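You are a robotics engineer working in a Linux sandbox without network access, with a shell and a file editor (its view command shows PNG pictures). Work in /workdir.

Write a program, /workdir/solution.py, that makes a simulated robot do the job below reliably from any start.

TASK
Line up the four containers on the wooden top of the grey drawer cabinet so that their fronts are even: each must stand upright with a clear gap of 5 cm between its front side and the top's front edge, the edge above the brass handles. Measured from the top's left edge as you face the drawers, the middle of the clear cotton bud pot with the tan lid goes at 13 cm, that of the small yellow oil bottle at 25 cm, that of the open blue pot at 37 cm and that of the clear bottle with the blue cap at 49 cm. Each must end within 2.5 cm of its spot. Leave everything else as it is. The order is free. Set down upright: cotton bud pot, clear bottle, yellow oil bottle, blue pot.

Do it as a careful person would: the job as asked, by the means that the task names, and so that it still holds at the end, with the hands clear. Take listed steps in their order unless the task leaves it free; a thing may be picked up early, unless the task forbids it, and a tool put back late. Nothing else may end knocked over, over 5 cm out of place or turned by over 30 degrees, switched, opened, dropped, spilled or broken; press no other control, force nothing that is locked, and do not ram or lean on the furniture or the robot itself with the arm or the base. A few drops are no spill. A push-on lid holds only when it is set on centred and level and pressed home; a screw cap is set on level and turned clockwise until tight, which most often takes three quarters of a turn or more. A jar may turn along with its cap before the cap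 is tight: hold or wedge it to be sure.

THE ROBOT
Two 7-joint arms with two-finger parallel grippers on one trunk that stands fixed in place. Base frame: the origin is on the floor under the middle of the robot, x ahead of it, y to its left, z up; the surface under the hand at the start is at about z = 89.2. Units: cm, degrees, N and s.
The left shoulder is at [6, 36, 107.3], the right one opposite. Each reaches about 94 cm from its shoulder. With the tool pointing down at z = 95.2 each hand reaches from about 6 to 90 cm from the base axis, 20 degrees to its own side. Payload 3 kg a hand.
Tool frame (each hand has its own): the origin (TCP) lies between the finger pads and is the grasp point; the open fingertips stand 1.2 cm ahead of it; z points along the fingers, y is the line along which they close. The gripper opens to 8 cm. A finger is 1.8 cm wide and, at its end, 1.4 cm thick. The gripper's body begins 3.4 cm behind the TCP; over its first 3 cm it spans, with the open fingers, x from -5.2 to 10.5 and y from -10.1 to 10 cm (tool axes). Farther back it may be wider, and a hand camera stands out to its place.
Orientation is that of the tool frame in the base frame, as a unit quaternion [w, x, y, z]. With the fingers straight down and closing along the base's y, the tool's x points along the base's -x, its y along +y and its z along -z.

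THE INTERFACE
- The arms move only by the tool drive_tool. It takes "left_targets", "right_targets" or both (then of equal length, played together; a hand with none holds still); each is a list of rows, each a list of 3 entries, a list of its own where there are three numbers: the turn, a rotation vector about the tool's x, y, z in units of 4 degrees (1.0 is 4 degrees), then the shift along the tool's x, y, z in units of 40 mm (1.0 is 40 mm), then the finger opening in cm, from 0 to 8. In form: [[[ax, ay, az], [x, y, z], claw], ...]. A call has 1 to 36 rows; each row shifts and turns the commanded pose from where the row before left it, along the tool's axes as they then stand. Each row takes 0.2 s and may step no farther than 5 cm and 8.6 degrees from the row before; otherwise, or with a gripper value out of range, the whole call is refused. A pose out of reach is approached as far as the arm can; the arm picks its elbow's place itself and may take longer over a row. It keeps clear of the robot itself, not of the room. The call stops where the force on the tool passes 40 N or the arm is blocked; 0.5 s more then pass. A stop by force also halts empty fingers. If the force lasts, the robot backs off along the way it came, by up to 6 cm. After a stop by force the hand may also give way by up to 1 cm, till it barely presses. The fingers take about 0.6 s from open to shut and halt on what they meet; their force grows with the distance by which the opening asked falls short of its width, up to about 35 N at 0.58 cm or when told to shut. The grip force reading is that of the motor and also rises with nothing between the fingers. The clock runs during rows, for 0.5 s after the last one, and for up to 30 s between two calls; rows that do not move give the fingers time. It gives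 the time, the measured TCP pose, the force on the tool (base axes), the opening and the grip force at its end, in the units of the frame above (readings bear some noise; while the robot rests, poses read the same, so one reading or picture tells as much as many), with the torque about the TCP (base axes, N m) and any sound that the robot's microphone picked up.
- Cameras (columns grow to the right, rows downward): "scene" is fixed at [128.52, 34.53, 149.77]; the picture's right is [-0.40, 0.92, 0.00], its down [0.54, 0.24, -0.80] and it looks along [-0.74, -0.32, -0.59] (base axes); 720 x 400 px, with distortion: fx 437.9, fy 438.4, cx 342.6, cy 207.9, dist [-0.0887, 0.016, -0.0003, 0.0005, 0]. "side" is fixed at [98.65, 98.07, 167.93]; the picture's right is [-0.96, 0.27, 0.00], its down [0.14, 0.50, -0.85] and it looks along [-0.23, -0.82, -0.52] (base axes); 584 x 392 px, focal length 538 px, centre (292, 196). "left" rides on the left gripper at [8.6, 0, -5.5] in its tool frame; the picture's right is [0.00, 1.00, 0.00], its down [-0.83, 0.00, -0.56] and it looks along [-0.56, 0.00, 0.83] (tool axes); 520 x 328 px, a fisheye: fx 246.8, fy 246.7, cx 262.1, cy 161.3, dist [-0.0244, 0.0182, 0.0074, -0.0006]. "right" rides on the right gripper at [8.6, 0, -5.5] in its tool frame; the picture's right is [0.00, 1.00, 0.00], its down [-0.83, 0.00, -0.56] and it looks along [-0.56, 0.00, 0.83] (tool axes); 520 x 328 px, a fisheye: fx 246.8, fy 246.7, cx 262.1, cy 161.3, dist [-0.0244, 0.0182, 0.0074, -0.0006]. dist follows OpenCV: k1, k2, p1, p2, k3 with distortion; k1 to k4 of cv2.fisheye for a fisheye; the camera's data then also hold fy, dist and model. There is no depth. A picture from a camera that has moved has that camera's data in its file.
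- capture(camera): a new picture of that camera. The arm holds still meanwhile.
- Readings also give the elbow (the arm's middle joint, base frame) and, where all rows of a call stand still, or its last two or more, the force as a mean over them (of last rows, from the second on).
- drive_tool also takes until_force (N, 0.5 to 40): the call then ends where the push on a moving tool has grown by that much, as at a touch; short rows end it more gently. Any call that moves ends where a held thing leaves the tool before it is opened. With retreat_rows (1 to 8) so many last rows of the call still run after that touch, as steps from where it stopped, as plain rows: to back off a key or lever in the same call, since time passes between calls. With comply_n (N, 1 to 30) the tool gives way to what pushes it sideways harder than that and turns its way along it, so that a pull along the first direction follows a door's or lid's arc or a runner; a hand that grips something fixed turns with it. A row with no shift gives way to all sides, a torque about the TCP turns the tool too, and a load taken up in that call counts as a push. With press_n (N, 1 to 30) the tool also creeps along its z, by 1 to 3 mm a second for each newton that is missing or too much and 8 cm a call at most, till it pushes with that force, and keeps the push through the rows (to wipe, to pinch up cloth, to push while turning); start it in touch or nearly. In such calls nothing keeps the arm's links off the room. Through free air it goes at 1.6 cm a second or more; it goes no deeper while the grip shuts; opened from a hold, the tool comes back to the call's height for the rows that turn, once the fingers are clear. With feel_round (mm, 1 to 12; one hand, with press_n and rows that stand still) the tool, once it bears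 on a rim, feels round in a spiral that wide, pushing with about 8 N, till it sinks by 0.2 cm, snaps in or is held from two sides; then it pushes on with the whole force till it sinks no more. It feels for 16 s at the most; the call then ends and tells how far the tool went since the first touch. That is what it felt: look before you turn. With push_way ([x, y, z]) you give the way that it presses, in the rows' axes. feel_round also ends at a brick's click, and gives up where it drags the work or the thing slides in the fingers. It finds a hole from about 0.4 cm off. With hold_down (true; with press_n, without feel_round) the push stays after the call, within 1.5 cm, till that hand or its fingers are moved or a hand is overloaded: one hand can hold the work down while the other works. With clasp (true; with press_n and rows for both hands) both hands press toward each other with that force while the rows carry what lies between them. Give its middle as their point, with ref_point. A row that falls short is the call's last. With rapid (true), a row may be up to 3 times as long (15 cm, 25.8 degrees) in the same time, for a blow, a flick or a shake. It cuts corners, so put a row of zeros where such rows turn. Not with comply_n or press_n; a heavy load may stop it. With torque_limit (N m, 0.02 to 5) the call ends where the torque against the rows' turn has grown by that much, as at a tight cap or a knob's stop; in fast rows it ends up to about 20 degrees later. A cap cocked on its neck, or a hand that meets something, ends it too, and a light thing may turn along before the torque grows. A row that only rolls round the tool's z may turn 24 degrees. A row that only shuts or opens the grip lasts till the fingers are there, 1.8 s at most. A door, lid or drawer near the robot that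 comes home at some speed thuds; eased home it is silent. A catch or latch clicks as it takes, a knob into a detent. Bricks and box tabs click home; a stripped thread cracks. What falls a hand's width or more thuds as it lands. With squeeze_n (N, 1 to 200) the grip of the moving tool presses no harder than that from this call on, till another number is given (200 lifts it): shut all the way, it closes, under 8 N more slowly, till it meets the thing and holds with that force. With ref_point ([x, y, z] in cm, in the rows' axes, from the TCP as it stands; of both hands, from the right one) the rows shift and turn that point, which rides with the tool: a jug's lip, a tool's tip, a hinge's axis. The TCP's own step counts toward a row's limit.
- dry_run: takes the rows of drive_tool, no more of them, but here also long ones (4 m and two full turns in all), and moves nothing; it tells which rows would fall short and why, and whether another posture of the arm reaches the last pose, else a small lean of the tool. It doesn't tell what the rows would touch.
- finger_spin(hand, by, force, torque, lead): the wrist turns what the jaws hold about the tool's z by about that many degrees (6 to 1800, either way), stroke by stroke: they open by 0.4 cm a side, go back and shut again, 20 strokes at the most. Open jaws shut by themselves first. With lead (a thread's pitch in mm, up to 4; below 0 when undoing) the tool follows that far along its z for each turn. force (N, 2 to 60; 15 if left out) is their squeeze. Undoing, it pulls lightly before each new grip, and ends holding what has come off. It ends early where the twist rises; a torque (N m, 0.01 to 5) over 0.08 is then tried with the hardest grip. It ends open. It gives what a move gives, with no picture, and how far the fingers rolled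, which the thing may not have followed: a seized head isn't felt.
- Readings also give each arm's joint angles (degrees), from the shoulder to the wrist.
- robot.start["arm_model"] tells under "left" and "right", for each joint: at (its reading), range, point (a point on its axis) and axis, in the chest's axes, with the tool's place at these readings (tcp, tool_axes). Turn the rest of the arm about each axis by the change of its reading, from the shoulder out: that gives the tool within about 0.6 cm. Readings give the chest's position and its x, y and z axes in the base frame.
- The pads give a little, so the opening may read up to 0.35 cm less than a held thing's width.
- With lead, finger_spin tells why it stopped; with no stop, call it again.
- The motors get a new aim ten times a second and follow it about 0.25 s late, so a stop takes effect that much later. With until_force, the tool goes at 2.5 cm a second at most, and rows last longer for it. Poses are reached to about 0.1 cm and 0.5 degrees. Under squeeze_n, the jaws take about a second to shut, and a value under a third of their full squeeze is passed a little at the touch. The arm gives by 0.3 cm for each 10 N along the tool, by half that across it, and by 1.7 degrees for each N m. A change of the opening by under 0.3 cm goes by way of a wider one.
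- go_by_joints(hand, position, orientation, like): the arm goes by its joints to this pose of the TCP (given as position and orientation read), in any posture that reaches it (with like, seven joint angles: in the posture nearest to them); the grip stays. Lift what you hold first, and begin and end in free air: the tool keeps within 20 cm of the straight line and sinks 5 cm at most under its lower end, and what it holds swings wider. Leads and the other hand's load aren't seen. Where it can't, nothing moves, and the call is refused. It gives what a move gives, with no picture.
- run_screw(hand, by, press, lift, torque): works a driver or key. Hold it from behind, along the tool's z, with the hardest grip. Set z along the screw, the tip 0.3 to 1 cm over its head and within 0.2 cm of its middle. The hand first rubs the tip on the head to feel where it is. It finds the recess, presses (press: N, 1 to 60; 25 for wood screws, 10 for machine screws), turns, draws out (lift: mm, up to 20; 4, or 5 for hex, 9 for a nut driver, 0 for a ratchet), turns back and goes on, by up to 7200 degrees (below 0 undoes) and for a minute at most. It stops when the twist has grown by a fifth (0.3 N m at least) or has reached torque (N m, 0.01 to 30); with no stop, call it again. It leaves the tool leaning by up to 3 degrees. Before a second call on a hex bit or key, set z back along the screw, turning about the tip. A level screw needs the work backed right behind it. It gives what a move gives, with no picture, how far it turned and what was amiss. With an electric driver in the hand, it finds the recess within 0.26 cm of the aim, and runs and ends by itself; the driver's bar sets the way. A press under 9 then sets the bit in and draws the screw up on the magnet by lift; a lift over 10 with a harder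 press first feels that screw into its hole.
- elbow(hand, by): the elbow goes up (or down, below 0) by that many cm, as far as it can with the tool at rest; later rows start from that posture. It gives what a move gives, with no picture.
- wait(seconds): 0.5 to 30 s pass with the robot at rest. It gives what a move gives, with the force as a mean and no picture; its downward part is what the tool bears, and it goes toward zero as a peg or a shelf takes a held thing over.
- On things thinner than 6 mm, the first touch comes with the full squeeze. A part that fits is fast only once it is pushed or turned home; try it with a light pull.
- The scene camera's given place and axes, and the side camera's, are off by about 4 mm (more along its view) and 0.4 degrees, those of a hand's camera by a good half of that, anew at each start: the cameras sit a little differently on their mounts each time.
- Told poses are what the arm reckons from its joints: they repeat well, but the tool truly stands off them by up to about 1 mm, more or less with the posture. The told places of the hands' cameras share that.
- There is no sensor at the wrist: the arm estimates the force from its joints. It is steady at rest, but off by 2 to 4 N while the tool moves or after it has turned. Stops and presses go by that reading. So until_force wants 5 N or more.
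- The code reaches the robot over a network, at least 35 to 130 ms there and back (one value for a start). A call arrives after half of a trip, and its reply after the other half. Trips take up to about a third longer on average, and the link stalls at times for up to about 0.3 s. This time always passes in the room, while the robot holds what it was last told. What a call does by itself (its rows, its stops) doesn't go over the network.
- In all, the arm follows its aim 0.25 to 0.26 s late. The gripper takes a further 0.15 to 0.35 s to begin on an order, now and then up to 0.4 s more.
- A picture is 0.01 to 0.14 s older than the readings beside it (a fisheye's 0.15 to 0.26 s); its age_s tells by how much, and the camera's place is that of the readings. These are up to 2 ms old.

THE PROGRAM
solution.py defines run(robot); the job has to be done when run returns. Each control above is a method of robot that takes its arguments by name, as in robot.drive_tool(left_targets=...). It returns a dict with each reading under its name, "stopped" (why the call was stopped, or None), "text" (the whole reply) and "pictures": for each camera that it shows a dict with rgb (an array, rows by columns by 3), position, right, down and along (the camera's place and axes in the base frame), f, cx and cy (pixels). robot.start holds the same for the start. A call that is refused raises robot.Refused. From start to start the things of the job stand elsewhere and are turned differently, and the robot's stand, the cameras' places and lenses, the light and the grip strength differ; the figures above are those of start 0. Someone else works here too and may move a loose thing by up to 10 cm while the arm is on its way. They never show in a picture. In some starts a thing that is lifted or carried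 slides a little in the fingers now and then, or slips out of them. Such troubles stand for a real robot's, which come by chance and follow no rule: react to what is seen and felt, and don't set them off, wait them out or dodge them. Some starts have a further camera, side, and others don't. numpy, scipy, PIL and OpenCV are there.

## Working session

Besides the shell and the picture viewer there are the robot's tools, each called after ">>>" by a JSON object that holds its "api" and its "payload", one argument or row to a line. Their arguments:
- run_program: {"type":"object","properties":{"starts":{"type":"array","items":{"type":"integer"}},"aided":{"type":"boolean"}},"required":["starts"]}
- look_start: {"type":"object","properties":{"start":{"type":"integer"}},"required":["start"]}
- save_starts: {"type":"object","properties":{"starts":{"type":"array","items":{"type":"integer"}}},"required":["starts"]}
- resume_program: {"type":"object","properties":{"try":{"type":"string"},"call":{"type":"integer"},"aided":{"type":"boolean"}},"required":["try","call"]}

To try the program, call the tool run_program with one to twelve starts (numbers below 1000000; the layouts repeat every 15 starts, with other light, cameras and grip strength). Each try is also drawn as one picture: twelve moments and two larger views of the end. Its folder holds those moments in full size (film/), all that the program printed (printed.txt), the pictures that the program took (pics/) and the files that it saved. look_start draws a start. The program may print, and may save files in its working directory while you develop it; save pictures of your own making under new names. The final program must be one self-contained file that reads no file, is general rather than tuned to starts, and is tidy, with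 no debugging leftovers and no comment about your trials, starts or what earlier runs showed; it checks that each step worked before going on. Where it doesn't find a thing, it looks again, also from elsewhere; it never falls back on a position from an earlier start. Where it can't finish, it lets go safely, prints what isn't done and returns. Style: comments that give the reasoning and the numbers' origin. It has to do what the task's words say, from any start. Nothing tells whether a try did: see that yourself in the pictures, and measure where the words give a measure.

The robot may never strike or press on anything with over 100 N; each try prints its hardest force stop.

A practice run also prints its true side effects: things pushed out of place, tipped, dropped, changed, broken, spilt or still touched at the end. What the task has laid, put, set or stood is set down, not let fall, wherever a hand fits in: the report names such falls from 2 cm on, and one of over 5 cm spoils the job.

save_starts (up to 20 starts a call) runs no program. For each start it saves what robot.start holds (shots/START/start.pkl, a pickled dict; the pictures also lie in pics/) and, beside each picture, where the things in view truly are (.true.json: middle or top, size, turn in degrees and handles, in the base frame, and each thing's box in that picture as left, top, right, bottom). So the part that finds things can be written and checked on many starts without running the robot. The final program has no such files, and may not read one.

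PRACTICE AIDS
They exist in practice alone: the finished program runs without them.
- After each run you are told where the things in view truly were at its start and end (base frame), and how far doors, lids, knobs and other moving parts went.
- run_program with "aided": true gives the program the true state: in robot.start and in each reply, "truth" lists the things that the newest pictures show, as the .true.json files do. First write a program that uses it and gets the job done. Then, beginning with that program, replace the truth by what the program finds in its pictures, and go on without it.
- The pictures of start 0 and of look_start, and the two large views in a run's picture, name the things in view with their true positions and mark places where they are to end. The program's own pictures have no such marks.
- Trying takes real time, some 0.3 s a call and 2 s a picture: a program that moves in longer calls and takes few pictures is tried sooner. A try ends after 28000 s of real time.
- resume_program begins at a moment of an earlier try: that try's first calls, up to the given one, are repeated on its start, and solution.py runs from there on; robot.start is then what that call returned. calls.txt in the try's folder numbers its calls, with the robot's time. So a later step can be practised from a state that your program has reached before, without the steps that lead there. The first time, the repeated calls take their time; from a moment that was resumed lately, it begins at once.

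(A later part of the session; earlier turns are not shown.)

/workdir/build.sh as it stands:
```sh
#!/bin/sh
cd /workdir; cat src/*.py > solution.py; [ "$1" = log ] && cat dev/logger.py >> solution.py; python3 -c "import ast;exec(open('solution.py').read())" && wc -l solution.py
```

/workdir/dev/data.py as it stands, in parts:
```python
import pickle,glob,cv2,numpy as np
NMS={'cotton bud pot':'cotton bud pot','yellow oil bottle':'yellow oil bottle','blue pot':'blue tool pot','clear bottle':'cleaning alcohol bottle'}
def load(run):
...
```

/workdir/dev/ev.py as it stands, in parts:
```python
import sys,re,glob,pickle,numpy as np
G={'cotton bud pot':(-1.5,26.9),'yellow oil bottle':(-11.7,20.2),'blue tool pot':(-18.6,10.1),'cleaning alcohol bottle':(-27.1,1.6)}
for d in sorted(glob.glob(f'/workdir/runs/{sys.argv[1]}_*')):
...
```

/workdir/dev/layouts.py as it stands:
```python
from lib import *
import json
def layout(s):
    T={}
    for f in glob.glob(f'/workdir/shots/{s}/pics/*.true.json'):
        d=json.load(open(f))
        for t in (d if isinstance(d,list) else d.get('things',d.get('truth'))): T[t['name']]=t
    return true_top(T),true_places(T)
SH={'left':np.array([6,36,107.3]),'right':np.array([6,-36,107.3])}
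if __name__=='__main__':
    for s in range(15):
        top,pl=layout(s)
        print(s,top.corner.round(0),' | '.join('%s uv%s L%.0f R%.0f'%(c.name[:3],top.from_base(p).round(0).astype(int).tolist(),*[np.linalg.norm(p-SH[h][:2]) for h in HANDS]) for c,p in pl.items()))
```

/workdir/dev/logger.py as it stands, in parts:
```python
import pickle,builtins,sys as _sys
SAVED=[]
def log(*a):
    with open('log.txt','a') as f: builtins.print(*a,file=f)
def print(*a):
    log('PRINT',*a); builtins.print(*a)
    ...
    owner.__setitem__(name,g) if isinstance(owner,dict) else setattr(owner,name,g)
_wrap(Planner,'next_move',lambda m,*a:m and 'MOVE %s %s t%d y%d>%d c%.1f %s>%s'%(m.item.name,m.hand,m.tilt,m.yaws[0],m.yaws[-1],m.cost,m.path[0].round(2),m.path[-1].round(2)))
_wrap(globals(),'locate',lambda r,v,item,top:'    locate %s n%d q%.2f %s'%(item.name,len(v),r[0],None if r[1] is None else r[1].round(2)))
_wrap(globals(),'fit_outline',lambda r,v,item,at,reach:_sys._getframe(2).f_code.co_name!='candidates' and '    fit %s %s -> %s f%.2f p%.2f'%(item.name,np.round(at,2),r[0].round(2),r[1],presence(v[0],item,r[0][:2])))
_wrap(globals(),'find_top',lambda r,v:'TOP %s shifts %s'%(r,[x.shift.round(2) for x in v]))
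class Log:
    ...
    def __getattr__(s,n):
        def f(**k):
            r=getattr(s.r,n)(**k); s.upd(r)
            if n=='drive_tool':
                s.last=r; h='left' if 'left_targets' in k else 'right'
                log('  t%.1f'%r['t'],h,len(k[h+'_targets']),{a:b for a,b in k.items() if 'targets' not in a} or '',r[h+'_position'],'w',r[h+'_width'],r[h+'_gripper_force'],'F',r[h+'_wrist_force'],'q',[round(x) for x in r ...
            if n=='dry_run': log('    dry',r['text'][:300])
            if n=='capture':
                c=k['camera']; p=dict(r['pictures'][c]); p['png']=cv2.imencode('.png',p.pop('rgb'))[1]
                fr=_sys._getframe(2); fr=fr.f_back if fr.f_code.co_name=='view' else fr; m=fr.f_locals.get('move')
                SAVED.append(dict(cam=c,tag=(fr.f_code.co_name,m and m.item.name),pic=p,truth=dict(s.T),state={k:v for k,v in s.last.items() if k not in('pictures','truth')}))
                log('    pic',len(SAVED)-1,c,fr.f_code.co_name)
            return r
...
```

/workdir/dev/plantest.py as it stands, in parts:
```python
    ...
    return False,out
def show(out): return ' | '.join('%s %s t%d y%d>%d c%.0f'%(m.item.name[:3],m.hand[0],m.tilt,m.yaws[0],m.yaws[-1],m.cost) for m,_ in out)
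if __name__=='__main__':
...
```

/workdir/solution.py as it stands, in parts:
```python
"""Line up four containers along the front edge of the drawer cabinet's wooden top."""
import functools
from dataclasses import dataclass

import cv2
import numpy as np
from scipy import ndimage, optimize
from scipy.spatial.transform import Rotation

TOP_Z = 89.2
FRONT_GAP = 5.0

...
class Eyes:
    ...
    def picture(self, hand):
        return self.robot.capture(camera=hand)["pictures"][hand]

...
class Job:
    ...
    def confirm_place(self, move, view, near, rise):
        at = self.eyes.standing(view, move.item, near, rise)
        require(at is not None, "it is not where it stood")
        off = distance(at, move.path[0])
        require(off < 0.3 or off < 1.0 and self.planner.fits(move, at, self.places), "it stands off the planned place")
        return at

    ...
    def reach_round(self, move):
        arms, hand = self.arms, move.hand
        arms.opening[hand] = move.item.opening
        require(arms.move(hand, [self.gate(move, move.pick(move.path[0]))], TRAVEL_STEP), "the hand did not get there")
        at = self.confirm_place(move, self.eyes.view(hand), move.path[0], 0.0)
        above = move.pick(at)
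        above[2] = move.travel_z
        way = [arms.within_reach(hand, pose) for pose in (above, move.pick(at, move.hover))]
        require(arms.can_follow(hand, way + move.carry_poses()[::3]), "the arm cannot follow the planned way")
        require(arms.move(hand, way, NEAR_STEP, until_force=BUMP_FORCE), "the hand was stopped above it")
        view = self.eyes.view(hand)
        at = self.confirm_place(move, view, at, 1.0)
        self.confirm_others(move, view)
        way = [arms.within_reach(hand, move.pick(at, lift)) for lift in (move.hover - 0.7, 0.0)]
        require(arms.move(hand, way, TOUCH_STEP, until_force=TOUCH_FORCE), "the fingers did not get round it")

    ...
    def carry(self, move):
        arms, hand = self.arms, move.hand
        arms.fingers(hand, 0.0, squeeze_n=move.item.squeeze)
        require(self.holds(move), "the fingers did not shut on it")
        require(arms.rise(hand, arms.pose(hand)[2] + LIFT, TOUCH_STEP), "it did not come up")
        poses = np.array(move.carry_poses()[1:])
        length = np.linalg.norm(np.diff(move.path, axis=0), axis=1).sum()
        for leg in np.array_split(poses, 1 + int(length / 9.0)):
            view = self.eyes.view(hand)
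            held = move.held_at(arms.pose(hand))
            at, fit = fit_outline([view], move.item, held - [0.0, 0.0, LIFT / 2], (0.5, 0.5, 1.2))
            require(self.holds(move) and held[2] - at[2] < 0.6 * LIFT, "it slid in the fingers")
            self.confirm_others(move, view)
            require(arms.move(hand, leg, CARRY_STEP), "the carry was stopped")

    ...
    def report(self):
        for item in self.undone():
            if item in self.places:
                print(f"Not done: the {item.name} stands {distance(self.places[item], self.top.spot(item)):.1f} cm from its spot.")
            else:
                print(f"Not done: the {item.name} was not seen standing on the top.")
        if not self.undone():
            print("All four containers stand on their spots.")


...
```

```bash
cd /workdir && cp -r src /workdir/dev/src_old && cat > src/a_head.py <<'EOF'
"""Line up four containers along the front edge of the drawer cabinet's wooden top.

Both hands go to parking places from which their cameras overlook the cabinet. From there the program
measures the top's edges, and then repeats one round until it sees all four containers on their spots:
find the containers, plan a move, check the plan from close by, grip, carry, set down, park.
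A step that fails ends only its round: the container is set down and the next round begins with new pictures.

Units are cm, degrees and N. A "height" is measured from the top's surface. A hand's pose is
[x, y, z, yaw, tilt]: the fingers close along a level line and lean by tilt from straight down toward the
direction yaw. A container gripped so stays upright for as long as the tilt stays the same.
"""
import functools
from dataclasses import dataclass

import cv2
import numpy as np
from scipy import ndimage
from scipy.spatial.transform import Rotation

# ---------------------------------------------------------------- the task

TOP_Z = 89.2     # the work surface, from the robot's description
FRONT_GAP = 5.0  # from the task


@dataclass(frozen=True)
class Container:
    """A round container; all figures but from_left and squeeze follow from its own measures."""
    name: str
    from_left: float   # where the task wants its middle
    solids: tuple      # (radius, height) of the cylinders, standing on the top, that enclose it
    grip_width: float  # its width where it is gripped
    grip_depth: float  # how far under its highest point that is
    opening: float     # a good cm to spare on each side, where the gripper's 8 cm allow it
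    squeeze: float     # firm, and the firmer the heavier it is


BUDS = Container("cotton bud pot", 13.0, ((3.7, 9.5),), 7.25, 2.0, 8.0, 30.0)
OIL = Container("yellow oil bottle", 25.0, ((1.2, 4.3), (0.4, 6.0)), 2.4, 2.6, 5.0, 20.0)
POT = Container("blue pot", 37.0, ((3.55, 8.5),), 7.0, 2.0, 8.0, 30.0)
BOTTLE = Container("clear bottle", 49.0, ((3.5, 10.0), (2.35, 14.2)), 4.6, 1.3, 7.5, 35.0)
CONTAINERS = (BUDS, OIL, POT, BOTTLE)

HANDS = ("left", "right")
# 37 cm over the surface a fisheye takes in the whole top. The two hands look at right angles to each other,
# so that what is hidden from one shows to the other, and stand far enough out to leave each other room to work.
PARKED = {"left": np.array([54.0, 33.0, 126.0, -50.0, 20.0]),
          "right": np.array([43.0, -34.0, 126.0, 40.0, 20.0])}
FULL_OPENING, FINGERTIP, PALM = 8.0, 1.2, 3.4  # from the robot's description; the last two count from the TCP


def other_hand(hand):
    return HANDS[1 - HANDS.index(hand)]


def without(places, item):
    return {other: at for other, at in places.items() if other is not item}


def distance(a, b):
    return np.linalg.norm(np.subtract(a, b), axis=-1)


def unit(vectors):
    return vectors / (np.linalg.norm(vectors, axis=-1, keepdims=True) + 1e-9)


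def heading(yaw):
    angle = np.radians(yaw)
    return np.stack([np.cos(angle), np.sin(angle)], -1)


def grid(*axes):
    """Every combination of the given coordinates, as points along the last axis."""
    return np.stack(np.meshgrid(*axes, indexing="ij"), -1)


def at_height(xy, height):
    """Points in the base frame, that high over the top."""
    xy = np.asarray(xy)
    return np.concatenate([xy, np.broadcast_to(TOP_Z + height, xy.shape[:-1])[..., None]], -1)


def tool_rotation(yaw, tilt):
    return Rotation.from_euler("ZY", [yaw, 180.0 - tilt], degrees=True)


@dataclass
class Top:
    """The wooden top. Facing the drawers, u runs to the right from its left edge and v back from its front edge."""
    corner: np.ndarray  # the front left one
    yaw: float          # the direction of v
    width: float
    free_depth: float   # the v at which the small parts cabinet on its back end begins

    @property
    def axes(self):
        return np.array([heading(self.yaw - 90.0), heading(self.yaw)])

    def to_base(self, uv):
        return self.corner + np.asarray(uv) @ self.axes

    def from_base(self, xy):
        return (np.asarray(xy) - self.corner) @ self.axes.T

    def spot(self, item):
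        """The gap is to the container's front side, so its middle lies a radius farther back."""
        return self.to_base([item.from_left, FRONT_GAP + item.radius])
EOF
cat > src/b1_view.py <<'EOF'


# ---------------------------------------------------------------- pictures

def ramp(value, zero_at, one_at):
    return np.clip((value - zero_at) / (one_at - zero_at), 0.0, 1.0)


def sample(image, pixels):
    """The image's values at these (column, row) pairs; 0 outside it. OpenCV takes under 32767 at a time."""
    flat = np.float32(pixels).reshape(-1, 1, 2)
    values = np.concatenate([cv2.remap(image, flat[k:k + 30000], None, cv2.INTER_LINEAR)
                             for k in range(0, len(flat), 30000)])
    return values.reshape(pixels.shape[:-1] + image.shape[2:])


def best_offset(score, reach, rounds, count):
    """The offset within +-reach that has the best score(offsets, grid step), by ever finer grids, and that score."""
    reach = np.array(reach, float)
    best = np.zeros(len(reach))
    for _ in range(rounds):
        offsets = best + grid(*[np.linspace(-r, r, count if r else 1) for r in reach]).reshape(-1, len(reach))
        steps = 2 * reach / (count - 1)
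        scores = score(offsets, steps.max())
        best, reach = offsets[np.argmax(scores)], 1.5 * steps
    return best, scores.max()


class Camera:
    """What stays the same from one picture of a hand camera to the next."""

    def __init__(self, picture, tool_position, tool_turn):
        self.mount = tool_turn.inv().apply(picture["position"] - tool_position)
        self.mount_axes = tool_turn.inv().apply([picture["right"], picture["down"], picture["along"]])
        self.shift = np.zeros(3)  # from its told place to its true one, along its own axes
        self.wood = None          # the tone in which it shows the wooden top

    def calibrate(self, views):
        """Find the camera's true place from where it shows the fingers.

        The told place is off by 2 to 3 mm, and the widest lid leaves just 3 mm beside each finger. Two edges
        of each black pad stand out against the light finger behind it, 0.9 cm outside the jaw: one along the
        finger at x = 0.87, one across it at z = -0.55.
        """
        seams = np.array([seam.reshape(-1, 3) for side in (-1, 1) for seam in (
            grid([0.87], [side], np.linspace(-0.4, 0.95, 10)), grid(np.linspace(-0.72, 0.72, 10), [side], [-0.55]))])

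        def contrast(shifts, step):
            outward = max(1.2, 15.0 * step) * seams[..., 1:2] * [1.0, 0.0]  # a good half step, at 25 px a cm
            total = 0.0
            for view in views:
                pixels = view.project_tool(seams * [1.0, view.opening / 2 + 0.9, 1.0], shifts[:, None, None])
                brightness = np.exp(view.tone[..., 2])
                rise = sample(brightness, pixels + outward) - sample(brightness, pixels - outward)
                total += np.sqrt(np.maximum(rise.mean(2), 0)).mean(1)  # the root makes all four edges count
            return total

        self.shift, _ = best_offset(contrast, (1.0, 1.0, 1.2), 3, 17)


class View:
    """One picture of a hand camera, taken with the fingers at the given opening."""

    def __init__(self, picture, camera, opening):
        self.picture, self.camera, self.opening = picture, camera, opening
        self.axes = np.array([picture["right"], picture["down"], picture["along"]])
        # In logarithms, a colour's ratios stay the same in light and shade. The blur and the 6 calm the grain.
        red, green, blue = cv2.split(np.log(cv2.GaussianBlur(np.float32(picture["rgb"]), (0, 0), 0.8) + 6.0))
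        self.tone = cv2.merge([red - green, green - blue, green])
        self.warmth = red - blue
        # The fisheye's picture ends in black 1.07 focal lengths from its centre.
        rows, columns = np.indices(green.shape)
        self.lit = np.float32(np.hypot(columns - picture["cx"], rows - picture["cy"]) < 1.07 * picture["f"])

    @property
    def position(self):
        return self.picture["position"] + self.camera.shift @ self.axes

    def to_pixels(self, local):
        """OpenCV's fisheye model, with what lies behind the camera kept well outside the picture."""
        x, y, z = np.moveaxis(local, -1, 0)
        lens = self.picture
        off_axis = np.hypot(x, y) + 1e-9
        angle = np.minimum(np.arctan2(off_axis, z), 2.0)
        scale = angle * np.polyval([*lens["dist"][::-1], 1.0], angle ** 2) / off_axis
        return np.stack([lens["f"] * scale * x + lens["cx"], lens["fy"] * scale * y + lens["cy"]], -1)

    def project(self, points):
        return self.to_pixels((points - self.position) @ self.axes.T)

    def project_tool(self, points, shift=None):
        camera = self.camera
        return self.to_pixels((points - camera.mount) @ camera.mount_axes.T - (camera.shift if shift is None else shift))

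    @functools.cached_property
    def clear(self):
        """1 where the picture shows the room, 0 on the hand's own palm, fingertips and the fingers' slanted roots."""
        jaw = self.opening / 2
        parts = [grid([-3.0, 2.0], [y, y + 2.0], [-PALM]) for y in np.arange(-11.0, 11.0, 2.0)]
        for side in (-1, 1):
            tip = grid([-1.0, 1.0], [side * (jaw - 0.1), side * (jaw + 1.7)], [-0.65, FINGERTIP])
            root = grid([-1.15, 1.15], [side * (jaw + 0.8), side * (jaw + 2.9)], [-2.0, -4.0])
            parts += [tip, np.concatenate([tip[:, :, :1], root], 2)]
        clear = self.lit.copy()
        for part in parts:
            cv2.fillConvexPoly(clear, cv2.convexHull(np.int32(self.project_tool(part.reshape(-1, 3)).round())), 0.0)
        return clear

    @functools.cached_property
    def like(self):
        """For each colour, how much each pixel looks like it, from 0 to 1.

        Colours count from the wood's, which takes out the cast of lamp and camera. As (redder, yellower) the tan
        lid lies at (0, 0.05), grey at (-0.19, -0.31), the yellow at (0, 0.4 and more), the blue pot ("teal") at
        (-0.5, -0.6) and the blue cap at (-0.45, -0.9); the ramps part them about halfway. At their rims the lid
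        and the blue pot fade toward grey, which "warm" and "cool" still take in.
        """
        redder, yellower, _ = cv2.split(self.tone - self.camera.wood)
        bluish = ramp(redder, -0.26, -0.33)
        violet = ramp(yellower - 0.6 * redder, -0.42, -0.50)
        return {"tan": ramp(np.hypot(redder, 0.7 * (yellower - 0.03)), 0.17, 0.09),
                "grey": ramp(np.hypot(redder + 0.19, 0.7 * (yellower + 0.31)), 0.16, 0.09) * self.clear,
                "yellow": ramp(yellower, 0.17, 0.35),
                "teal": bluish * (1 - violet),
                "blue": bluish * violet,
                "warm": ramp(redder + yellower, -0.45, -0.15),
                "cool": ramp(redder, -0.03, -0.25) * (1 - bluish * violet)}
EOF
cat > src/b2_find.py <<'EOF'


# ---------------------------------------------------------------- finding the top

TOP_THICKNESS = 2.2  # of the wooden slab
HANDLE_LEDGE = 1.2   # by which the handles of the small parts cabinet overhang its foot


def wooden_patch(views):
    """The places at the top's height, on a grid of 1 cm, that look wooden in all views."""
    plan = grid(np.arange(15.0, 140.0), np.arange(-80.0, 80.0))
    votes = 0.0
    for view in views:
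        # The hand's palm serves as a grey card: wood is warmer than it by about 0.5.
        palm = view.project_tool(grid([0.0, 0.5, 1.0], np.linspace(-6.0, 6.0, 25), [-PALM]))
        grey = np.median(sample(view.warmth, palm)[sample(view.lit, palm) > 0.99])
        votes += sample(view.clear * (view.warmth > grey + 0.24), view.project(at_height(plan, 0.0)))
    wooden = ndimage.binary_opening(votes > 0.7 * len(views), iterations=2)
    # The containers hide strips of the top, so pieces up to two containers' widths apart belong together.
    labels = ndimage.label(ndimage.binary_dilation(wooden, iterations=8))[0][wooden]
    return plan[wooden][labels == np.argmax(np.bincount(labels, minlength=1))]


def box_round(patch, yaw):
    """The rectangle round the patch that is turned by yaw."""
    axes = Top(np.zeros(2), yaw, 0.0, 0.0)
    low, high = np.percentile(axes.from_base(patch), [0.5, 99.5], axis=0)
    return Top(axes.to_base(low), yaw, *(high - low))


def snugness(patch, top):
    """How much of the patch lies right along the rectangle's sides."""
    uv = top.from_base(patch)
    return np.sum(np.abs([uv, uv - [top.width, top.free_depth]]) < 1.5)


def handle_evidence(views, top):
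    """How much more brass shows down the middle of the face under this front edge than toward its sides."""
    face = grid(top.width / 2 + np.array([-3.0, 0.0, 3.0, -18.0, -14.0, 14.0, 18.0]), [0.0], np.arange(-50.0, -5.0, 0.5))
    face = at_height(top.to_base(face[..., :2]), face[..., 2])
    best = 0.0
    for view in views:
        if top.from_base(view.position[:2])[1] < -8.0:  # only a camera well in front of the face sees it
            brass = sample(np.maximum(view.like["tan"], view.like["yellow"]), view.project(face))
            best = max(best, brass[:3].mean() - brass[3:].mean())
    return best


def edge_line(views, ends, thickness):
    """Move a line that has the wood on its left onto the wood's border, by up to 5 cm. Gives its ends and a score."""
    outward = unit(ends[1] - ends[0])[::-1] * [1, -1]
    along = np.linspace([1.0, 0.0], [0.0, 1.0], 40)

    def contrast(shifts, step):
        line = along @ (ends + shifts[..., None] * outward)
        span = max(0.4, step) * outward
        total = 0.0
        for view in views:
            # A camera outside the edge sees the slab's side too, so for it the wood ends at the lower edge.
            height = -thickness if (view.position[:2] - ends[0]) @ outward > 0 else 0.0
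            within, inside, outside, beyond = (view.project(at_height(line + k * span, height)) for k in (-2, -1, 1, 2))
            border = sample(view.like["tan"], within) * sample((1 - view.like["tan"]) * view.clear, beyond)
            drop = sample(view.warmth, inside) - sample(view.warmth, outside)
            total += (border * np.tanh(2.0 * drop)).mean(1)
        return total

    shifts, score = best_offset(contrast, (5.0, 5.0), 3, 17)
    return ends + shifts[:, None] * outward, score


def find_top(views):
    """Measure the top, and teach the cameras its colour. Gives None where the views leave doubt."""
    patch = wooden_patch(views)
    if len(patch) < 600:  # the row alone needs 53 by 12 cm
        return None
    for view in views:
        view.camera.wood = np.median(sample(view.tone, view.project(at_height(patch, 0.0))), axis=0)
    square = max(range(90), key=lambda yaw: snugness(patch, box_round(patch, yaw)))
    rough = max((box_round(patch, square + turn) for turn in (-180, -90, 0, 90)),
                key=lambda option: handle_evidence(views, option))

    # The front edge gives the direction. Of the sides, only the front 30 cm are sure to be in plain sight.
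    (a, b), front_score = edge_line(views, rough.to_base([[3.0, 0.0], [rough.width - 3.0, 0.0]]), TOP_THICKNESS)
    left, left_score = edge_line(views, rough.to_base([[0.0, 30.0], [0.0, 3.0]]), TOP_THICKNESS)
    right, right_score = edge_line(views, rough.to_base([[rough.width, 3.0], [rough.width, 30.0]]), TOP_THICKNESS)
    top = Top(a, np.degrees(np.arctan2(b[0] - a[0], a[1] - b[1])), rough.width, rough.free_depth)
    top.corner = top.to_base([top.from_base(left)[:, 0] @ [0.3, 0.7], 0.0])  # the left edge beside the row
    top.width = top.from_base(right)[:, 0].mean()

    # The parts cabinet begins where, going back along the middle, no view shows wood any more.
    depths = np.arange(0.0, 70.0)
    middle = at_height(top.to_base(grid(top.width * np.linspace(0.25, 0.75, 30), depths)), 0.0)
    bare = np.max([sample(view.like["tan"], view.project(middle)) for view in views], axis=0).mean(0)
    depth = depths[np.argmax(np.cumsum(bare - 0.4))]
    back, back_score = edge_line(views, top.to_base([[0.75 * top.width, depth], [0.25 * top.width, depth]]), 0.0)
    top.free_depth = top.from_base(back)[:, 1].mean() - HANDLE_LEDGE

    # Real handles and edges score 0.4 and more, chance next to nothing.
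    sure = min(handle_evidence(views, top), front_score, left_score, right_score, back_score) > 0.15
    return top if sure and top.width > BOTTLE.from_left + BOTTLE.radius else None


# ---------------------------------------------------------------- finding the containers

@dataclass(frozen=True)
class Look:
    """The opaque, coloured part by which a container is found."""
    colour: str
    rim_colour: str
    rings: tuple          # (radius, height) of the circles that span that part
    filling: tuple = ()   # (radius, from height, to height) of grey contents under it
    shading: float = 0.0  # the weight of brightness at its outline, for a part that has the wood's own colour


LOOKS = {BUDS: Look("tan", "warm", ((3.67, 8.47), (3.67, 9.5)), (2.3, 0.8, 4.5), 3.0),
         OIL: Look("yellow", "yellow", ((1.16, 2.2), (1.16, 3.85), (0.5, 4.6))),
         POT: Look("teal", "cool", ((2.9, 0.0), (3.22, 0.6), (3.5, 8.5))),
         BOTTLE: Look("blue", "blue", ((2.29, 11.6), (2.29, 14.12)))}
# An outline in plain sight matches to about 0.6; these stand for half and for two thirds of one.
FAIR_MATCH, SURE_MATCH = 0.28, 0.42


def presence(view, item, xy):
    """How well the colours in the view agree with the container standing at each of these places, from 0 to 1."""
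    look = LOOKS[item]
    xy = np.asarray(xy)[..., None, :]
    toward = unit(view.position[:2] - xy)
    aside = toward[..., ::-1] * [1, -1]

    def share(colour, points, heights):
        probes = np.array([[*point, height] for point in points for height in heights])
        probes = at_height(xy + probes[:, :1] * aside + probes[:, 1:2] * toward, probes[:, 2])
        return sample(view.like[colour], view.project(probes)).mean(-1)

    radius, low, high = max(look.rings)[0], look.rings[0][1], look.rings[-1][1]
    heights = low + (high - low) * np.array([0.2, 0.5, 0.8])
    inside = share(look.colour, 0.75 * radius * heading(np.arange(0.0, 360.0, 45.0)), heights)
    if look.filling:  # bare wood is as tan as the lid, but has no cotton buds under it
        radius, low, high = look.filling
        return inside * share("grey", 0.8 * radius * heading(np.linspace(20.0, 160.0, 5)), np.linspace(low, high, 4))
    return inside * (1.0 - share(look.colour, [[-radius - 1.0, 0.0], [radius + 1.0, 0.0]], heights))


def outline(view, item, at):
    """Evenly spaced points in space that make the coloured part's outline, and the way outward in the picture."""
    circle = heading(np.arange(0.0, 360.0, 4.0))
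    points = np.concatenate([at_height(at[:2] + radius * circle, at[2] + height) for radius, height in LOOKS[item].rings])
    pixels = view.project(points)
    hull = cv2.convexHull(np.float32(pixels), returnPoints=False).ravel()
    hull = np.append(hull, hull[0])
    marks = np.cumsum([0.0, *distance(pixels[hull[1:]], pixels[hull[:-1]])])
    even = np.linspace(0.0, marks[-1], 72, endpoint=False)
    points = np.column_stack([np.interp(even, marks, column) for column in points[hull].T])
    pixels = view.project(points)
    return points, unit(np.roll(pixels, -1, 0) - np.roll(pixels, 1, 0))[:, ::-1] * [1, -1]


def fit_outline(views, item, at, reach):
    """Shift an upright container from at = (x, y, height) till its outline lies on edges with its colour inside.

    Gives its place and the match, from 0 to 1.
    """
    look = LOOKS[item]
    weights = np.float32([4.0, 3.0, look.shading]) / 1.5  # the step from wood to grey comes to 0.8
    at = np.array(at, float)

    def match(offsets, step):
        total = 0.0
        for view in views:
            points, outward = outline(view, item, at)
            pixels = view.project(points + offsets[:, None])
            # Compare across most of a grid step, so that no edge falls between two offsets.
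            per_cm = view.picture["f"] / distance(points.mean(0), view.position)
            span = max(1.5, max(0.7 * step, 0.08) * per_cm) * outward
            change = (sample(view.tone, pixels - span) - sample(view.tone, pixels + span)) * weights
            total += (sample(view.like[look.rim_colour], pixels - 1.5 * span) * sample(view.lit, pixels + span)
                      * np.tanh(np.linalg.norm(change, axis=-1))).mean(1)
        return total / len(views)

    for scale in (1.0, 0.35, 0.12):  # the outline is drawn anew for each finer grid
        offset, score = best_offset(match, scale * np.array(reach), 1, 11)
        at += offset
    return at, score


def locate(views, item, top):
    """Search the whole top for the container. Gives the best of three candidates: its match and its place."""
    margin = item.radius - 1.0
    places = top.to_base(grid(np.arange(margin, top.width - margin, 0.7),
                              np.arange(margin, top.free_depth + 4.0, 0.7)).reshape(-1, 2))
    scores = np.array([presence(view, item, places) for view in views])
    candidates = [(0.0, None)]
    for _ in range(3):
        best = np.argmax(np.sum(scores ** 2, axis=0))  # squared, as one clear sight outweighs two faint ones
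        showing = [view for view, score in zip(views, scores[:, best]) if score > 0.5]
        if showing:
            at, match = fit_outline(showing, item, [*places[best], 0.0], (2.0, 2.0, 0.0))
            candidates.append((match * max(presence(view, item, at[:2]) for view in showing), at[:2]))
        scores[:, distance(places, places[best]) < 6.0] = 0.0
    return max(candidates, key=lambda candidate: candidate[0])
EOF
cat > src/c_plan.py <<'EOF'


# ---------------------------------------------------------------- the shapes of hand and arm

# The lengths between the joints in the robot's arm model. The wrist's centre lies behind the TCP and beside the
# tool's axis, and the forearm's axis passes the elbow at an angle.
UPPER_ARM, FOREARM, FOREARM_KINK = 32.7, 39.3, 12.1
WRIST_BEHIND, WRIST_ASIDE = 20.7, 8.8
WRIST_REACH = UPPER_ARM + FOREARM - 0.6  # a fully stretched elbow locks
LEAST_BEND = -15.0  # the sixth joint ends at -33, and a sideways lean uses up some of that
ARM_RADIUS = 7.0    # wrist and forearm are 11 cm thick; the rest is for the arm's own choice of its elbow's place
# Boxes round the gripper's body, as (x, y, z) ranges in the tool frame.
HAND_BOXES = (((-2.2, 2.2), (-10.1, 10.1), (-5.0, -PALM)),  # the palm
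              ((-3.0, 3.0), (-10.3, 10.3), (-11.0, -5.0)),  # its thicker back
              ((-5.2, 9.5), (-2.2, 2.2), (-10.0, -4.9)),    # the camera with its bracket
              ((9.5, 11.3), (-2.2, 2.2), (-10.0, -7.5)),    # the camera's rear end
              ((-5.0, 5.0), (-5.5, 9.0), (-29.0, -10.0)))   # the arm's last link

LEAST_ROOM = 0.5  # about the error of a place seen from afar
EASY_ROOM = 4.0   # more room than this is no better
LIFT = 1.5        # containers go low and round each other: clear of the top, with nowhere to fall
HOVER = FINGERTIP + 1.3  # the TCP's height over a container for the last look at it
TILTS = (0.0, 10.0, 20.0, 28.0, 35.0, 42.0, 48.0, 55.0, 62.0)  # leaning takes the reach from 80 to 93 cm, and no farther


def gap_to(item, across, height):
    """The distance to a standing container from points that far from its axis and that high."""
    return np.min([np.hypot(np.maximum(across - radius, 0), np.maximum(height - top, 0))
                   for radius, top in item.solids], axis=0)


class Grip:
    """One way to hold a container: at this tilt, with the TCP short of its axis by this share of its radius."""

    def __init__(self, item, tilt, shallow):
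        self.item, self.tilt = item, tilt
        sin, cos = np.sin(np.radians(tilt)), np.cos(np.radians(tilt))
        radius = item.grip_width / 2
        # Leaning pads reach 1.4 cm past the TCP. So even a full grip can stay 0.7 cm back, which keeps the palm
        # off the rim, and only one that stays back by more than 1.4 cm closes on less than the full width.
        self.short = max(0.7 * sin, shallow * radius)
        self.width = 2 * np.sqrt(radius ** 2 - max(self.short - 1.4, 0.0) ** 2)
        self.cost = 0.02 * tilt + (tilt / 40.0) ** 4 + 20.0 * shallow ** 2  # upright and full grips come first

        boxes, jaw = list(HAND_BOXES), item.opening / 2
        for side in (-1, 1):
            boxes.append(((-1.0, 1.0), (side * jaw, side * (jaw + 1.5)), (-0.8, FINGERTIP)))
            boxes.append(((-1.1, 1.1), (side * jaw, side * (jaw + 2.7)), (-PALM, -0.8)))
        points = np.concatenate([grid(*[np.linspace(a, b, int(abs(b - a)) + 2) for a, b in box]).reshape(-1, 3)
                                 for box in boxes])
        points = tool_rotation(0.0, tilt).apply(points)
        points = points[np.argsort(points[:, 2])]
        hanging = -points[0, 2]

        # The palm stays 0.4 cm off the rim, and the camera, which hangs under a leaning hand, off the top.
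        depth = min(item.grip_depth, (PALM - 0.4 - (item.solids[-1][0] - self.short) * sin) / cos)
        self.raised = max(hanging + LEAST_ROOM - (item.height - depth), 0.0)
        self.height = item.height - depth + self.raised
        self.hover = item.height + HOVER - self.height
        self.travel_z = TOP_Z + BOTTLE.height + 3.0 + hanging  # all of the hand 3 cm over the tallest container

        # The hand comes from above, so only its lowest point over each place matters.
        _, lowest = np.unique(np.round(points[:, :2] / 0.6), axis=0, return_index=True)
        self.underside = points[lowest] + [-self.short, 0.0, self.height]

    def pose(self, xy, yaw, lift=0.0):
        return np.array([*(xy - self.short * heading(yaw)), TOP_Z + self.height + lift, yaw, self.tilt])

    def held_at(self, pose):
        """The (x, y, height) of a container that sits properly in a hand at this pose."""
        return np.array([*(pose[:2] + self.short * heading(pose[3])), pose[2] - TOP_Z - self.height])


@functools.lru_cache(maxsize=None)
def grips_for(item):
    """The usable grips, the best first. Shallow ones add up to 2 cm of reach where leaning no longer does."""
    grips = [Grip(item, tilt, shallow) for tilt in TILTS for shallow in ((0.0, 0.5, 0.8) if tilt > 40.0 else (0.0,))]
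    return sorted((grip for grip in grips if grip.raised < 1.0), key=lambda grip: grip.cost)


@functools.lru_cache(maxsize=None)
def room_table(grip, other):
    """The gap between the hand and another container, by how far (-30 to 30 cm) ahead and aside that one stands."""
    points = grip.underside[grip.underside[:, 2] <= max(other.height + EASY_ROOM, grip.underside[:, 2].min())]
    ahead, aside = np.mgrid[-30:31, -30:31]
    across = np.hypot(ahead[..., None] - points[:, 0], aside[..., None] - points[:, 1])
    return gap_to(other, across, points[:, 2]).min(-1)


def wrist_of(shoulder, tcp, fingers):
    """The wrist's centre; the arm turns it to the side of the tool's axis that faces the shoulder."""
    flange = tcp - WRIST_BEHIND * fingers
    back = shoulder - flange
    return flange + WRIST_ASIDE * unit(back - fingers * np.sum(back * fingers, -1, keepdims=True))


def arm_posture(shoulder, tcp, fingers):
    """For an arm with its elbow up: its stretch, its wrist's downward bend and the middles of balls that cover it."""
    wrist = wrist_of(shoulder, tcp, fingers)
    stretch = distance(wrist, shoulder)
    outward = unit(wrist - shoulder)
    left = unit(np.cross(outward, fingers))
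    rise = np.arccos(np.clip((FOREARM ** 2 + stretch ** 2 - UPPER_ARM ** 2) / (2 * FOREARM * stretch), -1, 1))
    rise += np.radians(FOREARM_KINK)
    up_the_arm = np.sin(rise)[..., None] * np.cross(outward, left) - np.cos(rise)[..., None] * outward
    bend = np.degrees(np.arcsin(outward[..., 2]) - rise - np.arcsin(fingers[..., 2]))
    # The forearm joins the wrist from the left, on both arms.
    balls = (wrist, wrist + 7.0 * left, wrist + 6.0 * left + 10.0 * up_the_arm, wrist + 22.0 * up_the_arm)
    # The fingers must also be able to go straight up by the 4.5 cm that free them.
    return np.maximum(stretch, distance(wrist + [0.0, 0.0, 4.5], shoulder)), bend, balls


# ---------------------------------------------------------------- planning

YAWS = np.arange(-130.0, 131.0, 5.0)
UNDONE = 1000.0  # the cost of leaving a container out, above that of any set of moves


@dataclass
class Move:
    hand: str
    grip: Grip
    path: np.ndarray  # the container's places, from where it stands to where it goes
    yaws: np.ndarray  # the hand's yaw at each
    cost: float

    @property
    def item(self):
        return self.grip.item

    def pick(self, xy, lift=0.0):
        return self.grip.pose(xy, self.yaws[0], lift)

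    def carry_poses(self):
        yaws = self.yaws.copy()
        yaws[1:-1] = ndimage.gaussian_filter1d(yaws, 1.0, mode="nearest")[1:-1]  # rounds off the steps of YAWS
        return [self.grip.pose(xy, yaw, LIFT) for xy, yaw in zip(self.path, yaws)]


def tightness(room):
    return np.maximum(EASY_ROOM - room, 0.0) ** 2


def cheapest_yaws(costs):
    """For costs by path, place and yaw: each path's least total and its yaws, turning by one of YAWS a place at most."""
    count, steps, width = costs.shape
    total, turns = costs[:, 0], []
    for step in range(1, steps):
        turned = np.pad(total, ((0, 0), (1, 1)), constant_values=np.inf) + 0.08  # no turn without a gain
        options = np.stack([turned[:, :-2], total, turned[:, 2:]])
        turns.append(options.argmin(0) - 1)
        total = options.min(0) + costs[:, step]
    index = [total.argmin(1)]
    for turn in reversed(turns):
        index.append(np.clip(index[-1] + turn[np.arange(count), index[-1]], 0, width - 1))
    return total.min(1), YAWS[np.array(index[::-1]).T]


class Planner:
    """Chooses order, hand, grip and way. The hand is 20 cm wide and the spots are 12 cm apart, so all four matter.

    Costs only rank what is allowed; their unit is the cost of having 1 cm less than EASY_ROOM.
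    """

    def __init__(self, top, shoulders):
        self.top, self.shoulders = top, shoulders
        self.setbacks = []  # the (hand, grip) of each move that was broken off

    def pose_costs(self, hand, grip, xy, others):
        """The cost of holding the container at these places, for each of YAWS; infinite where it can't be done."""
        ahead, aside = heading(YAWS), heading(YAWS + 90.0)
        shoulder, lean = self.shoulders[hand], np.radians(grip.tilt)
        xy = xy[..., None, :]
        fingers = np.column_stack([np.sin(lean) * ahead, np.full(len(YAWS), -np.cos(lean))])
        stretch, bend, balls = arm_posture(shoulder, at_height(xy - grip.short * ahead, grip.height), fingers)

        backward = np.column_stack([ahead @ self.top.axes[1], aside @ self.top.axes[1]])
        gaps = [self.top.free_depth - self.top.from_base(xy)[..., 1] - (backward @ grip.underside[:, :2].T).max(1)]
        for other, at in others.items():
            index = [np.sum((at - xy) * ahead, -1) + 30, np.sum((at - xy) * aside, -1) + 30]
            gaps.append(ndimage.map_coordinates(room_table(grip, other), index, order=1, mode="nearest"))
        for ball in balls:
            over, height = ball[..., :2], ball[..., 2] - TOP_Z
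            gaps.append(np.minimum(self.top.free_depth - self.top.from_base(over)[..., 1], height) - ARM_RADIUS)
            gaps += [gap_to(other, distance(over, at), height) - ARM_RADIUS for other, at in others.items()]
        room = np.min(gaps, axis=0)

        # The last joint turns 119 degrees from the arm's direction at least; a leaning hand that turns far swings
        # the elbow down. The parked hand and the working arm each stand out by up to 13 cm.
        outward = xy - shoulder[:2]
        twist = np.abs(YAWS - np.degrees(np.arctan2(outward[..., 1], outward[..., 0])))
        allowed = ((room > LEAST_ROOM) & (stretch < WRIST_REACH) & (bend > LEAST_BEND)
                   & (twist <= (100.0 if grip.tilt <= 20.0 else 60.0))
                   & (distance(xy, PARKED[other_hand(hand)][:2]) > 27.0))
        sideways = np.sin(lean) * np.sin(np.radians(np.minimum(twist, 90.0)))
        cost = tightness(room) + 0.2 * tightness(WRIST_REACH - stretch) + 0.5 * (twist / 90.0) ** 2 + 10.0 * sideways ** 2
        return np.where(allowed, cost, np.inf)

    def fits(self, move, at, places):
        """Whether the planned grip is also allowed with the container at this place."""
        costs = self.pose_costs(move.hand, move.grip, at, without(places, move.item))
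        return np.isfinite(costs[YAWS == move.yaws[0]]).all()

    def paths(self, item, start, goal, others):
        """The straight way and the bows round it that keep the container over the top and off the others, with costs."""
        line = goal - start
        t = np.linspace(0.0, 1.0, 31)[:, None]
        bows = [(0.5, 0.0)] + [(at, side * by) for at in (0.0, 0.5, 1.0) for by in (8.0, 16.0, 26.0) for side in (-1, 1)]
        handles = np.array([start + at * line + by * unit(line)[::-1] * [-1, 1] for at, by in bows])
        paths = (1 - t) ** 2 * start + 2 * t * (1 - t) * handles[:, None] + t ** 2 * goal
        cost = 0.04 * distance(paths[:, 1:], paths[:, :-1]).sum(1)
        u, v = np.moveaxis(self.top.from_base(paths), -1, 0)
        gaps = [np.min([u, self.top.width - u, v], axis=0), self.top.free_depth - v]
        gaps += [distance(paths, at) - other.radius for other, at in others.items()]
        for gap in np.array(gaps) - item.radius:
            # A container that already stands too close may still move away.
            cost += np.where(gap.min(1) > min(LEAST_ROOM, gap[0, 0] - 0.05), tightness(gap.min(1)), np.inf)
        return paths[np.isfinite(cost)], cost[np.isfinite(cost)]

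    def best_move(self, item, goal, places):
        """The cheapest move that takes the container to the goal in one grip, or None."""
        others = without(places, item)
        paths, path_costs = self.paths(item, places[item], goal, others)
        best, least = None, np.inf
        for grip in grips_for(item) if len(paths) else ():
            for hand in HANDS:
                # One setback may be chance; after more, another grip gets its turn.
                fixed = path_costs + grip.cost + 5.0 * max(self.setbacks.count((hand, grip)) - 1, 0)
                if fixed.min() >= least:
                    continue
                if fixed.min() + self.pose_costs(hand, grip, paths[0, [0, -1]], others).min(1).sum() >= least:
                    continue
                costs = self.pose_costs(hand, grip, paths, others)
                costs[:, 1:-1] *= 0.1  # the whole way between weighs a little more than its two ends
                totals, yaws = cheapest_yaws(costs)
                k = np.argmin(totals + fixed)
                if totals[k] + fixed[k] < least:
                    least = totals[k] + fixed[k]
                    best = Move(hand, grip, paths[k], yaws[k], least)
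        return best

    def moves_aside(self, item, places, keep_free=()):
        """Moves to up to six places, a container's width apart, where it is in nothing's way and easy to take again."""
        others = without(places, item)
        free = self.top.to_base(grid(np.arange(6.0, self.top.width - 5.0, 3.0),
                                     np.arange(7.0, self.top.free_depth - 9.0, 3.0)).reshape(-1, 2))
        costs = np.array([self.pose_costs(hand, grip, np.array([places[item], *free]), others).min(1)
                          for hand in HANDS for grip in grips_for(item)])
        space = np.min([np.full(len(free), 16.0), *(distance(free, at) for at in [*others.values(), *keep_free])], axis=0)
        rank = 0.2 * (costs[:, :1] + costs[:, 1:]).min(0) + 0.5 * costs[:, 1:].min(0) - space
        rank[distance(free, places[item]) < 4.0] = np.inf
        for _ in range(6):
            if np.isfinite(rank.min()):
                aside = free[np.argmin(rank)]
                rank[distance(free, aside) < 7.0] = np.inf
                move = self.best_move(item, aside, places)
                if move:
                    yield move

    def bring(self, item, places):
        """The cost of getting the container to its spot, if need be with a change of grip, and the first move."""
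        spot = self.top.spot(item)
        move = self.best_move(item, spot, places)
        if move:
            return move.cost, move
        # A change of grip helps only where each end, taken by itself, allows some grip.
        if all(self.best_move(item, at, {**places, item: at}) for at in (places[item], spot)):
            for first in self.moves_aside(item, places):
                second = self.best_move(item, spot, {**places, item: first.path[-1]})
                if second:
                    return first.cost + second.cost + 10.0, first
        return np.inf, None

    def best_order(self, places, todo):
        """The cost of the best order for these containers, and its first move."""
        @functools.lru_cache(maxsize=None)
        def solve(left):
            now = {item: self.top.spot(item) if item in todo and item not in left else at for item, at in places.items()}
            best = (UNDONE * len(left), None)
            for item in left:
                cost, move = self.bring(item, now)
                if move:
                    cost += solve(tuple(other for other in left if other is not item))[0]
                    if cost < best[0]:
                        best = (cost, move)
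            return best

        return solve(tuple(todo))

    def next_move(self, places, todo):
        """The next move, or None. Where no order does it all, a container is first set out of the way."""
        cost, move = self.best_order(places, todo)
        if cost < UNDONE:
            return move
        cost -= UNDONE / 2  # an extra move has to gain a container
        for item in places:
            then = [other for other in places if other in todo or other is item]
            for first in self.moves_aside(item, places, [self.top.spot(other) for other in todo if other is not item]):
                total = first.cost + self.best_order({**places, item: first.path[-1]}, then)[0]
                if total < UNDONE:
                    return first
                if total < cost:
                    cost, move = total, first
        return move
EOF
cat > src/d_arms.py <<'EOF'


# ---------------------------------------------------------------- moving the arms

MAX_ROWS, ROW_CM, ROW_DEGREES = 36, 4.0, 4.0  # drive_tool's limit and units
# The way per row of 0.2 s; drive_tool allows 5 cm and 8.6 degrees.
TRAVEL_STEP, NEAR_STEP, CARRY_STEP, TOUCH_STEP, TURN_STEP = 4.0, 2.0, 1.0, 0.4, 7.0
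# The force reading is off by up to 4 N in motion, and drifts most on the longer ways.
TOUCH_FORCE, BUMP_FORCE = 7.0, 10.0


class Arms:
    """Turns poses into drive_tool's rows, and keeps the latest readings."""

    def __init__(self, robot):
        self.robot, self.state = robot, robot.start
        chest, axes = np.array(robot.start["chest position"]), np.array(robot.start["chest axes"])
        self.shoulders = {hand: chest + robot.start["arm_model"][hand]["point"][0] @ axes for hand in HANDS}
        self.opening = dict.fromkeys(HANDS, FULL_OPENING)  # what every row asks of the fingers

    def frame(self, hand):
        w, x, y, z = self.state[f"{hand}_orientation"]
        return np.array(self.state[f"{hand}_position"]), Rotation.from_quat([x, y, z, w])

    def pose(self, hand):
        position, rotation = self.frame(hand)
        _, closing, fingers = rotation.as_matrix().T
        yaw = np.degrees(np.arctan2(-closing[0], closing[1]))
        return np.array([*position, yaw, np.degrees(np.arctan2(fingers[:2] @ heading(yaw), -fingers[2]))])

    def width(self, hand):
        return self.state[f"{hand}_width"]

    def within_reach(self, hand, pose):
        """The pose, drawn level toward the shoulder by as much as it is out of reach."""
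        pose = np.array(pose, float)
        shoulder = self.shoulders[hand]
        arm = wrist_of(shoulder, pose[:3], tool_rotation(*pose[3:]).apply([0, 0, 1])) - shoulder
        pose[:2] -= unit(arm[:2]) * max(0.0, np.hypot(*arm[:2]) - np.sqrt((WRIST_REACH + 0.1) ** 2 - arm[2] ** 2))
        return pose

    def spaced(self, hand, poses, step):
        """One pose a row along the way through the given ones, at half the pace in the first row and the last."""
        way = np.array([self.pose(hand), *poses])
        lengths = np.maximum(distance(way[1:, :3], way[:-1, :3]) / step,
                             distance(way[1:, 3:], way[:-1, 3:]) / min(TURN_STEP, 4.0 * step))
        marks = np.cumsum([0.0, *(lengths + 1e-6)])
        pace = np.array([0.5, *np.ones(int(marks[-1])), 0.5])
        return np.column_stack([np.interp(np.cumsum(pace) / pace.sum() * marks[-1], marks, column) for column in way.T])

    def rows(self, hand, poses):
        position, rotation = self.frame(hand)
        rows = []
        for pose in poses:
            turned = tool_rotation(*pose[3:])
            rows.append([((rotation.inv() * turned).as_rotvec(degrees=True) / ROW_DEGREES).tolist(),
                         (rotation.inv().apply(pose[:3] - position) / ROW_CM).tolist(), self.opening[hand]])
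            position, rotation = pose[:3], turned
        return rows

    def can_follow(self, hand, poses):
        return "fall short" not in self.robot.dry_run(**{f"{hand}_targets": self.rows(hand, poses)})["text"]

    def drive(self, hand, rows, **options):
        self.state = self.robot.drive_tool(**{f"{hand}_targets": rows}, **options)
        return not self.state["stopped"]

    def move(self, hand, poses, step, **options):
        """Go through the poses and tell whether the hand arrived: an arm can fall short without a stop."""
        rows = self.rows(hand, self.spaced(hand, poses, step))
        for first in range(0, len(rows), MAX_ROWS):
            if not self.drive(hand, rows[first:first + MAX_ROWS], **options):
                return False
        return self.is_at(hand, poses[-1])

    def is_at(self, hand, pose):
        """Allows six times the 0.1 cm and 0.5 degrees to which poses are reached."""
        now = self.pose(hand)
        return distance(now[:3], pose[:3]) < 0.6 and distance(now[3:], pose[3:]) < 3.0

    def rise(self, hand, z, step):
        pose = self.pose(hand)
        return pose[2] > z - 0.2 or self.move(hand, [self.within_reach(hand, [*pose[:2], z, *pose[3:]])], step)

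    def park(self, hand, by_way_of=()):
        self.opening[hand] = FULL_OPENING
        return self.is_at(hand, PARKED[hand]) or self.move(hand, [*by_way_of, PARKED[hand]], TRAVEL_STEP)

    def fingers(self, hand, opening, **options):
        """The first row lasts till the fingers are there; the others let the grip settle."""
        self.opening[hand] = opening
        self.drive(hand, [[[0, 0, 0], [0, 0, 0], opening]] * 3, **options)
EOF
cat > src/e_job.py <<'EOF'


# ---------------------------------------------------------------- looking

# Changes to the parking poses, for a second and a third look at the top from higher up and farther back.
OTHER_OUTLOOKS = ([-8.0, 0.0, 6.0, 20.0, 0.0], [-4.0, 0.0, 8.0, -25.0, -10.0])
# (hand, u, v, yaw from the direction of v) for steep looks between the containers, from four sides. They are taken
# 35 cm over the top, which clears the 30 cm of the parts cabinet.
LOOKOUTS = (("left", 20.0, 2.0, -5.0), ("right", 52.0, 20.0, 75.0), ("left", 2.0, 8.0, -40.0), ("right", 40.0, 14.0, 35.0))


class Eyes:
    """Takes the pictures and keeps what is known from them."""

    def __init__(self, robot, arms):
        self.robot, self.arms = robot, arms
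        self.cameras = {hand: Camera(robot.start["pictures"][hand], *arms.frame(hand)) for hand in HANDS}
        self.top = None
        self.surveyed = {}     # each container's place in the latest survey
        self.corrections = {}  # its place in a survey, with where a close look then showed it
        self.alarms = []       # places at which a stray container has been reported

    def view(self, hand):
        return View(self.robot.capture(camera=hand)["pictures"][hand], self.cameras[hand], self.arms.width(hand))

    def find_top(self):
        """Calibrate the cameras and measure the top, if need be from other places. Gives it, or None."""
        taken = {hand: [View(self.robot.start["pictures"][hand], self.cameras[hand], self.arms.width(hand))]
                 for hand in HANDS}
        for change in (np.zeros(5), *OTHER_OUTLOOKS):
            for hand in HANDS:
                self.arms.move(hand, [PARKED[hand] + change], TRAVEL_STEP)
            for hand in HANDS:
                taken[hand].append(self.view(hand))
                self.cameras[hand].calibrate(taken[hand])  # against several backgrounds, so that none misleads
            self.top = find_top([taken[hand][-1] for hand in HANDS])
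            if self.top:
                break
        return self.top

    def survey(self):
        """With both hands parked: the places of the containers that are seen standing upright on the top."""
        views = [self.view(hand) for hand in HANDS]
        found = {item: locate(views, item, self.top) for item in CONTAINERS}
        for hand, u, v, turn in LOOKOUTS:
            doubtful = [item for item, (match, _) in found.items() if match < SURE_MATCH]
            if not doubtful:
                break
            pose = [*at_height(self.top.to_base([u, v]), 35.0), self.top.yaw + turn, 0.0]
            self.arms.move(hand, [self.arms.within_reach(hand, pose)], TRAVEL_STEP)
            views.append(self.view(hand))
            self.arms.park(hand)
            found.update({item: locate(views, item, self.top) for item in doubtful})
        self.surveyed = {item: at for item, (match, at) in found.items() if match > FAIR_MATCH}
        places = dict(self.surveyed)
        # A close look stays the better measure for as long as the container looks the same from afar.
        for item, (rough, exact) in self.corrections.items():
            if item in places and distance(rough, places[item]) < 0.5:
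                places[item] = exact
        return places

    def standing(self, view, item, near):
        """The exact place of a container that a close view shows standing near that place, or None."""
        at, match = fit_outline([view], item, [*near, 0.0], (2.0, 2.0, 0.6))
        if match < FAIR_MATCH or abs(at[2]) > 0.7 or distance(at[:2], near) > 2.5:  # at the search's border it is no fit
            self.corrections.pop(item, None)
            return None
        self.corrections[item] = (self.surveyed[item], at[:2])
        return at[:2]

    def stray(self, views, places):
        """A container that these views clearly show away from its place, or None.

        One that is merely not seen may be behind the arm. No place is reported twice: a survey follows each report.
        """
        for item, believed in places.items():
            if max(presence(view, item, believed) for view in views) < 0.5:
                match, at = locate(views, item, self.top)
                if match > SURE_MATCH and distance(at, [believed, *self.alarms]).min() > 3.0:
                    self.alarms.append(at)
                    return item
        return None


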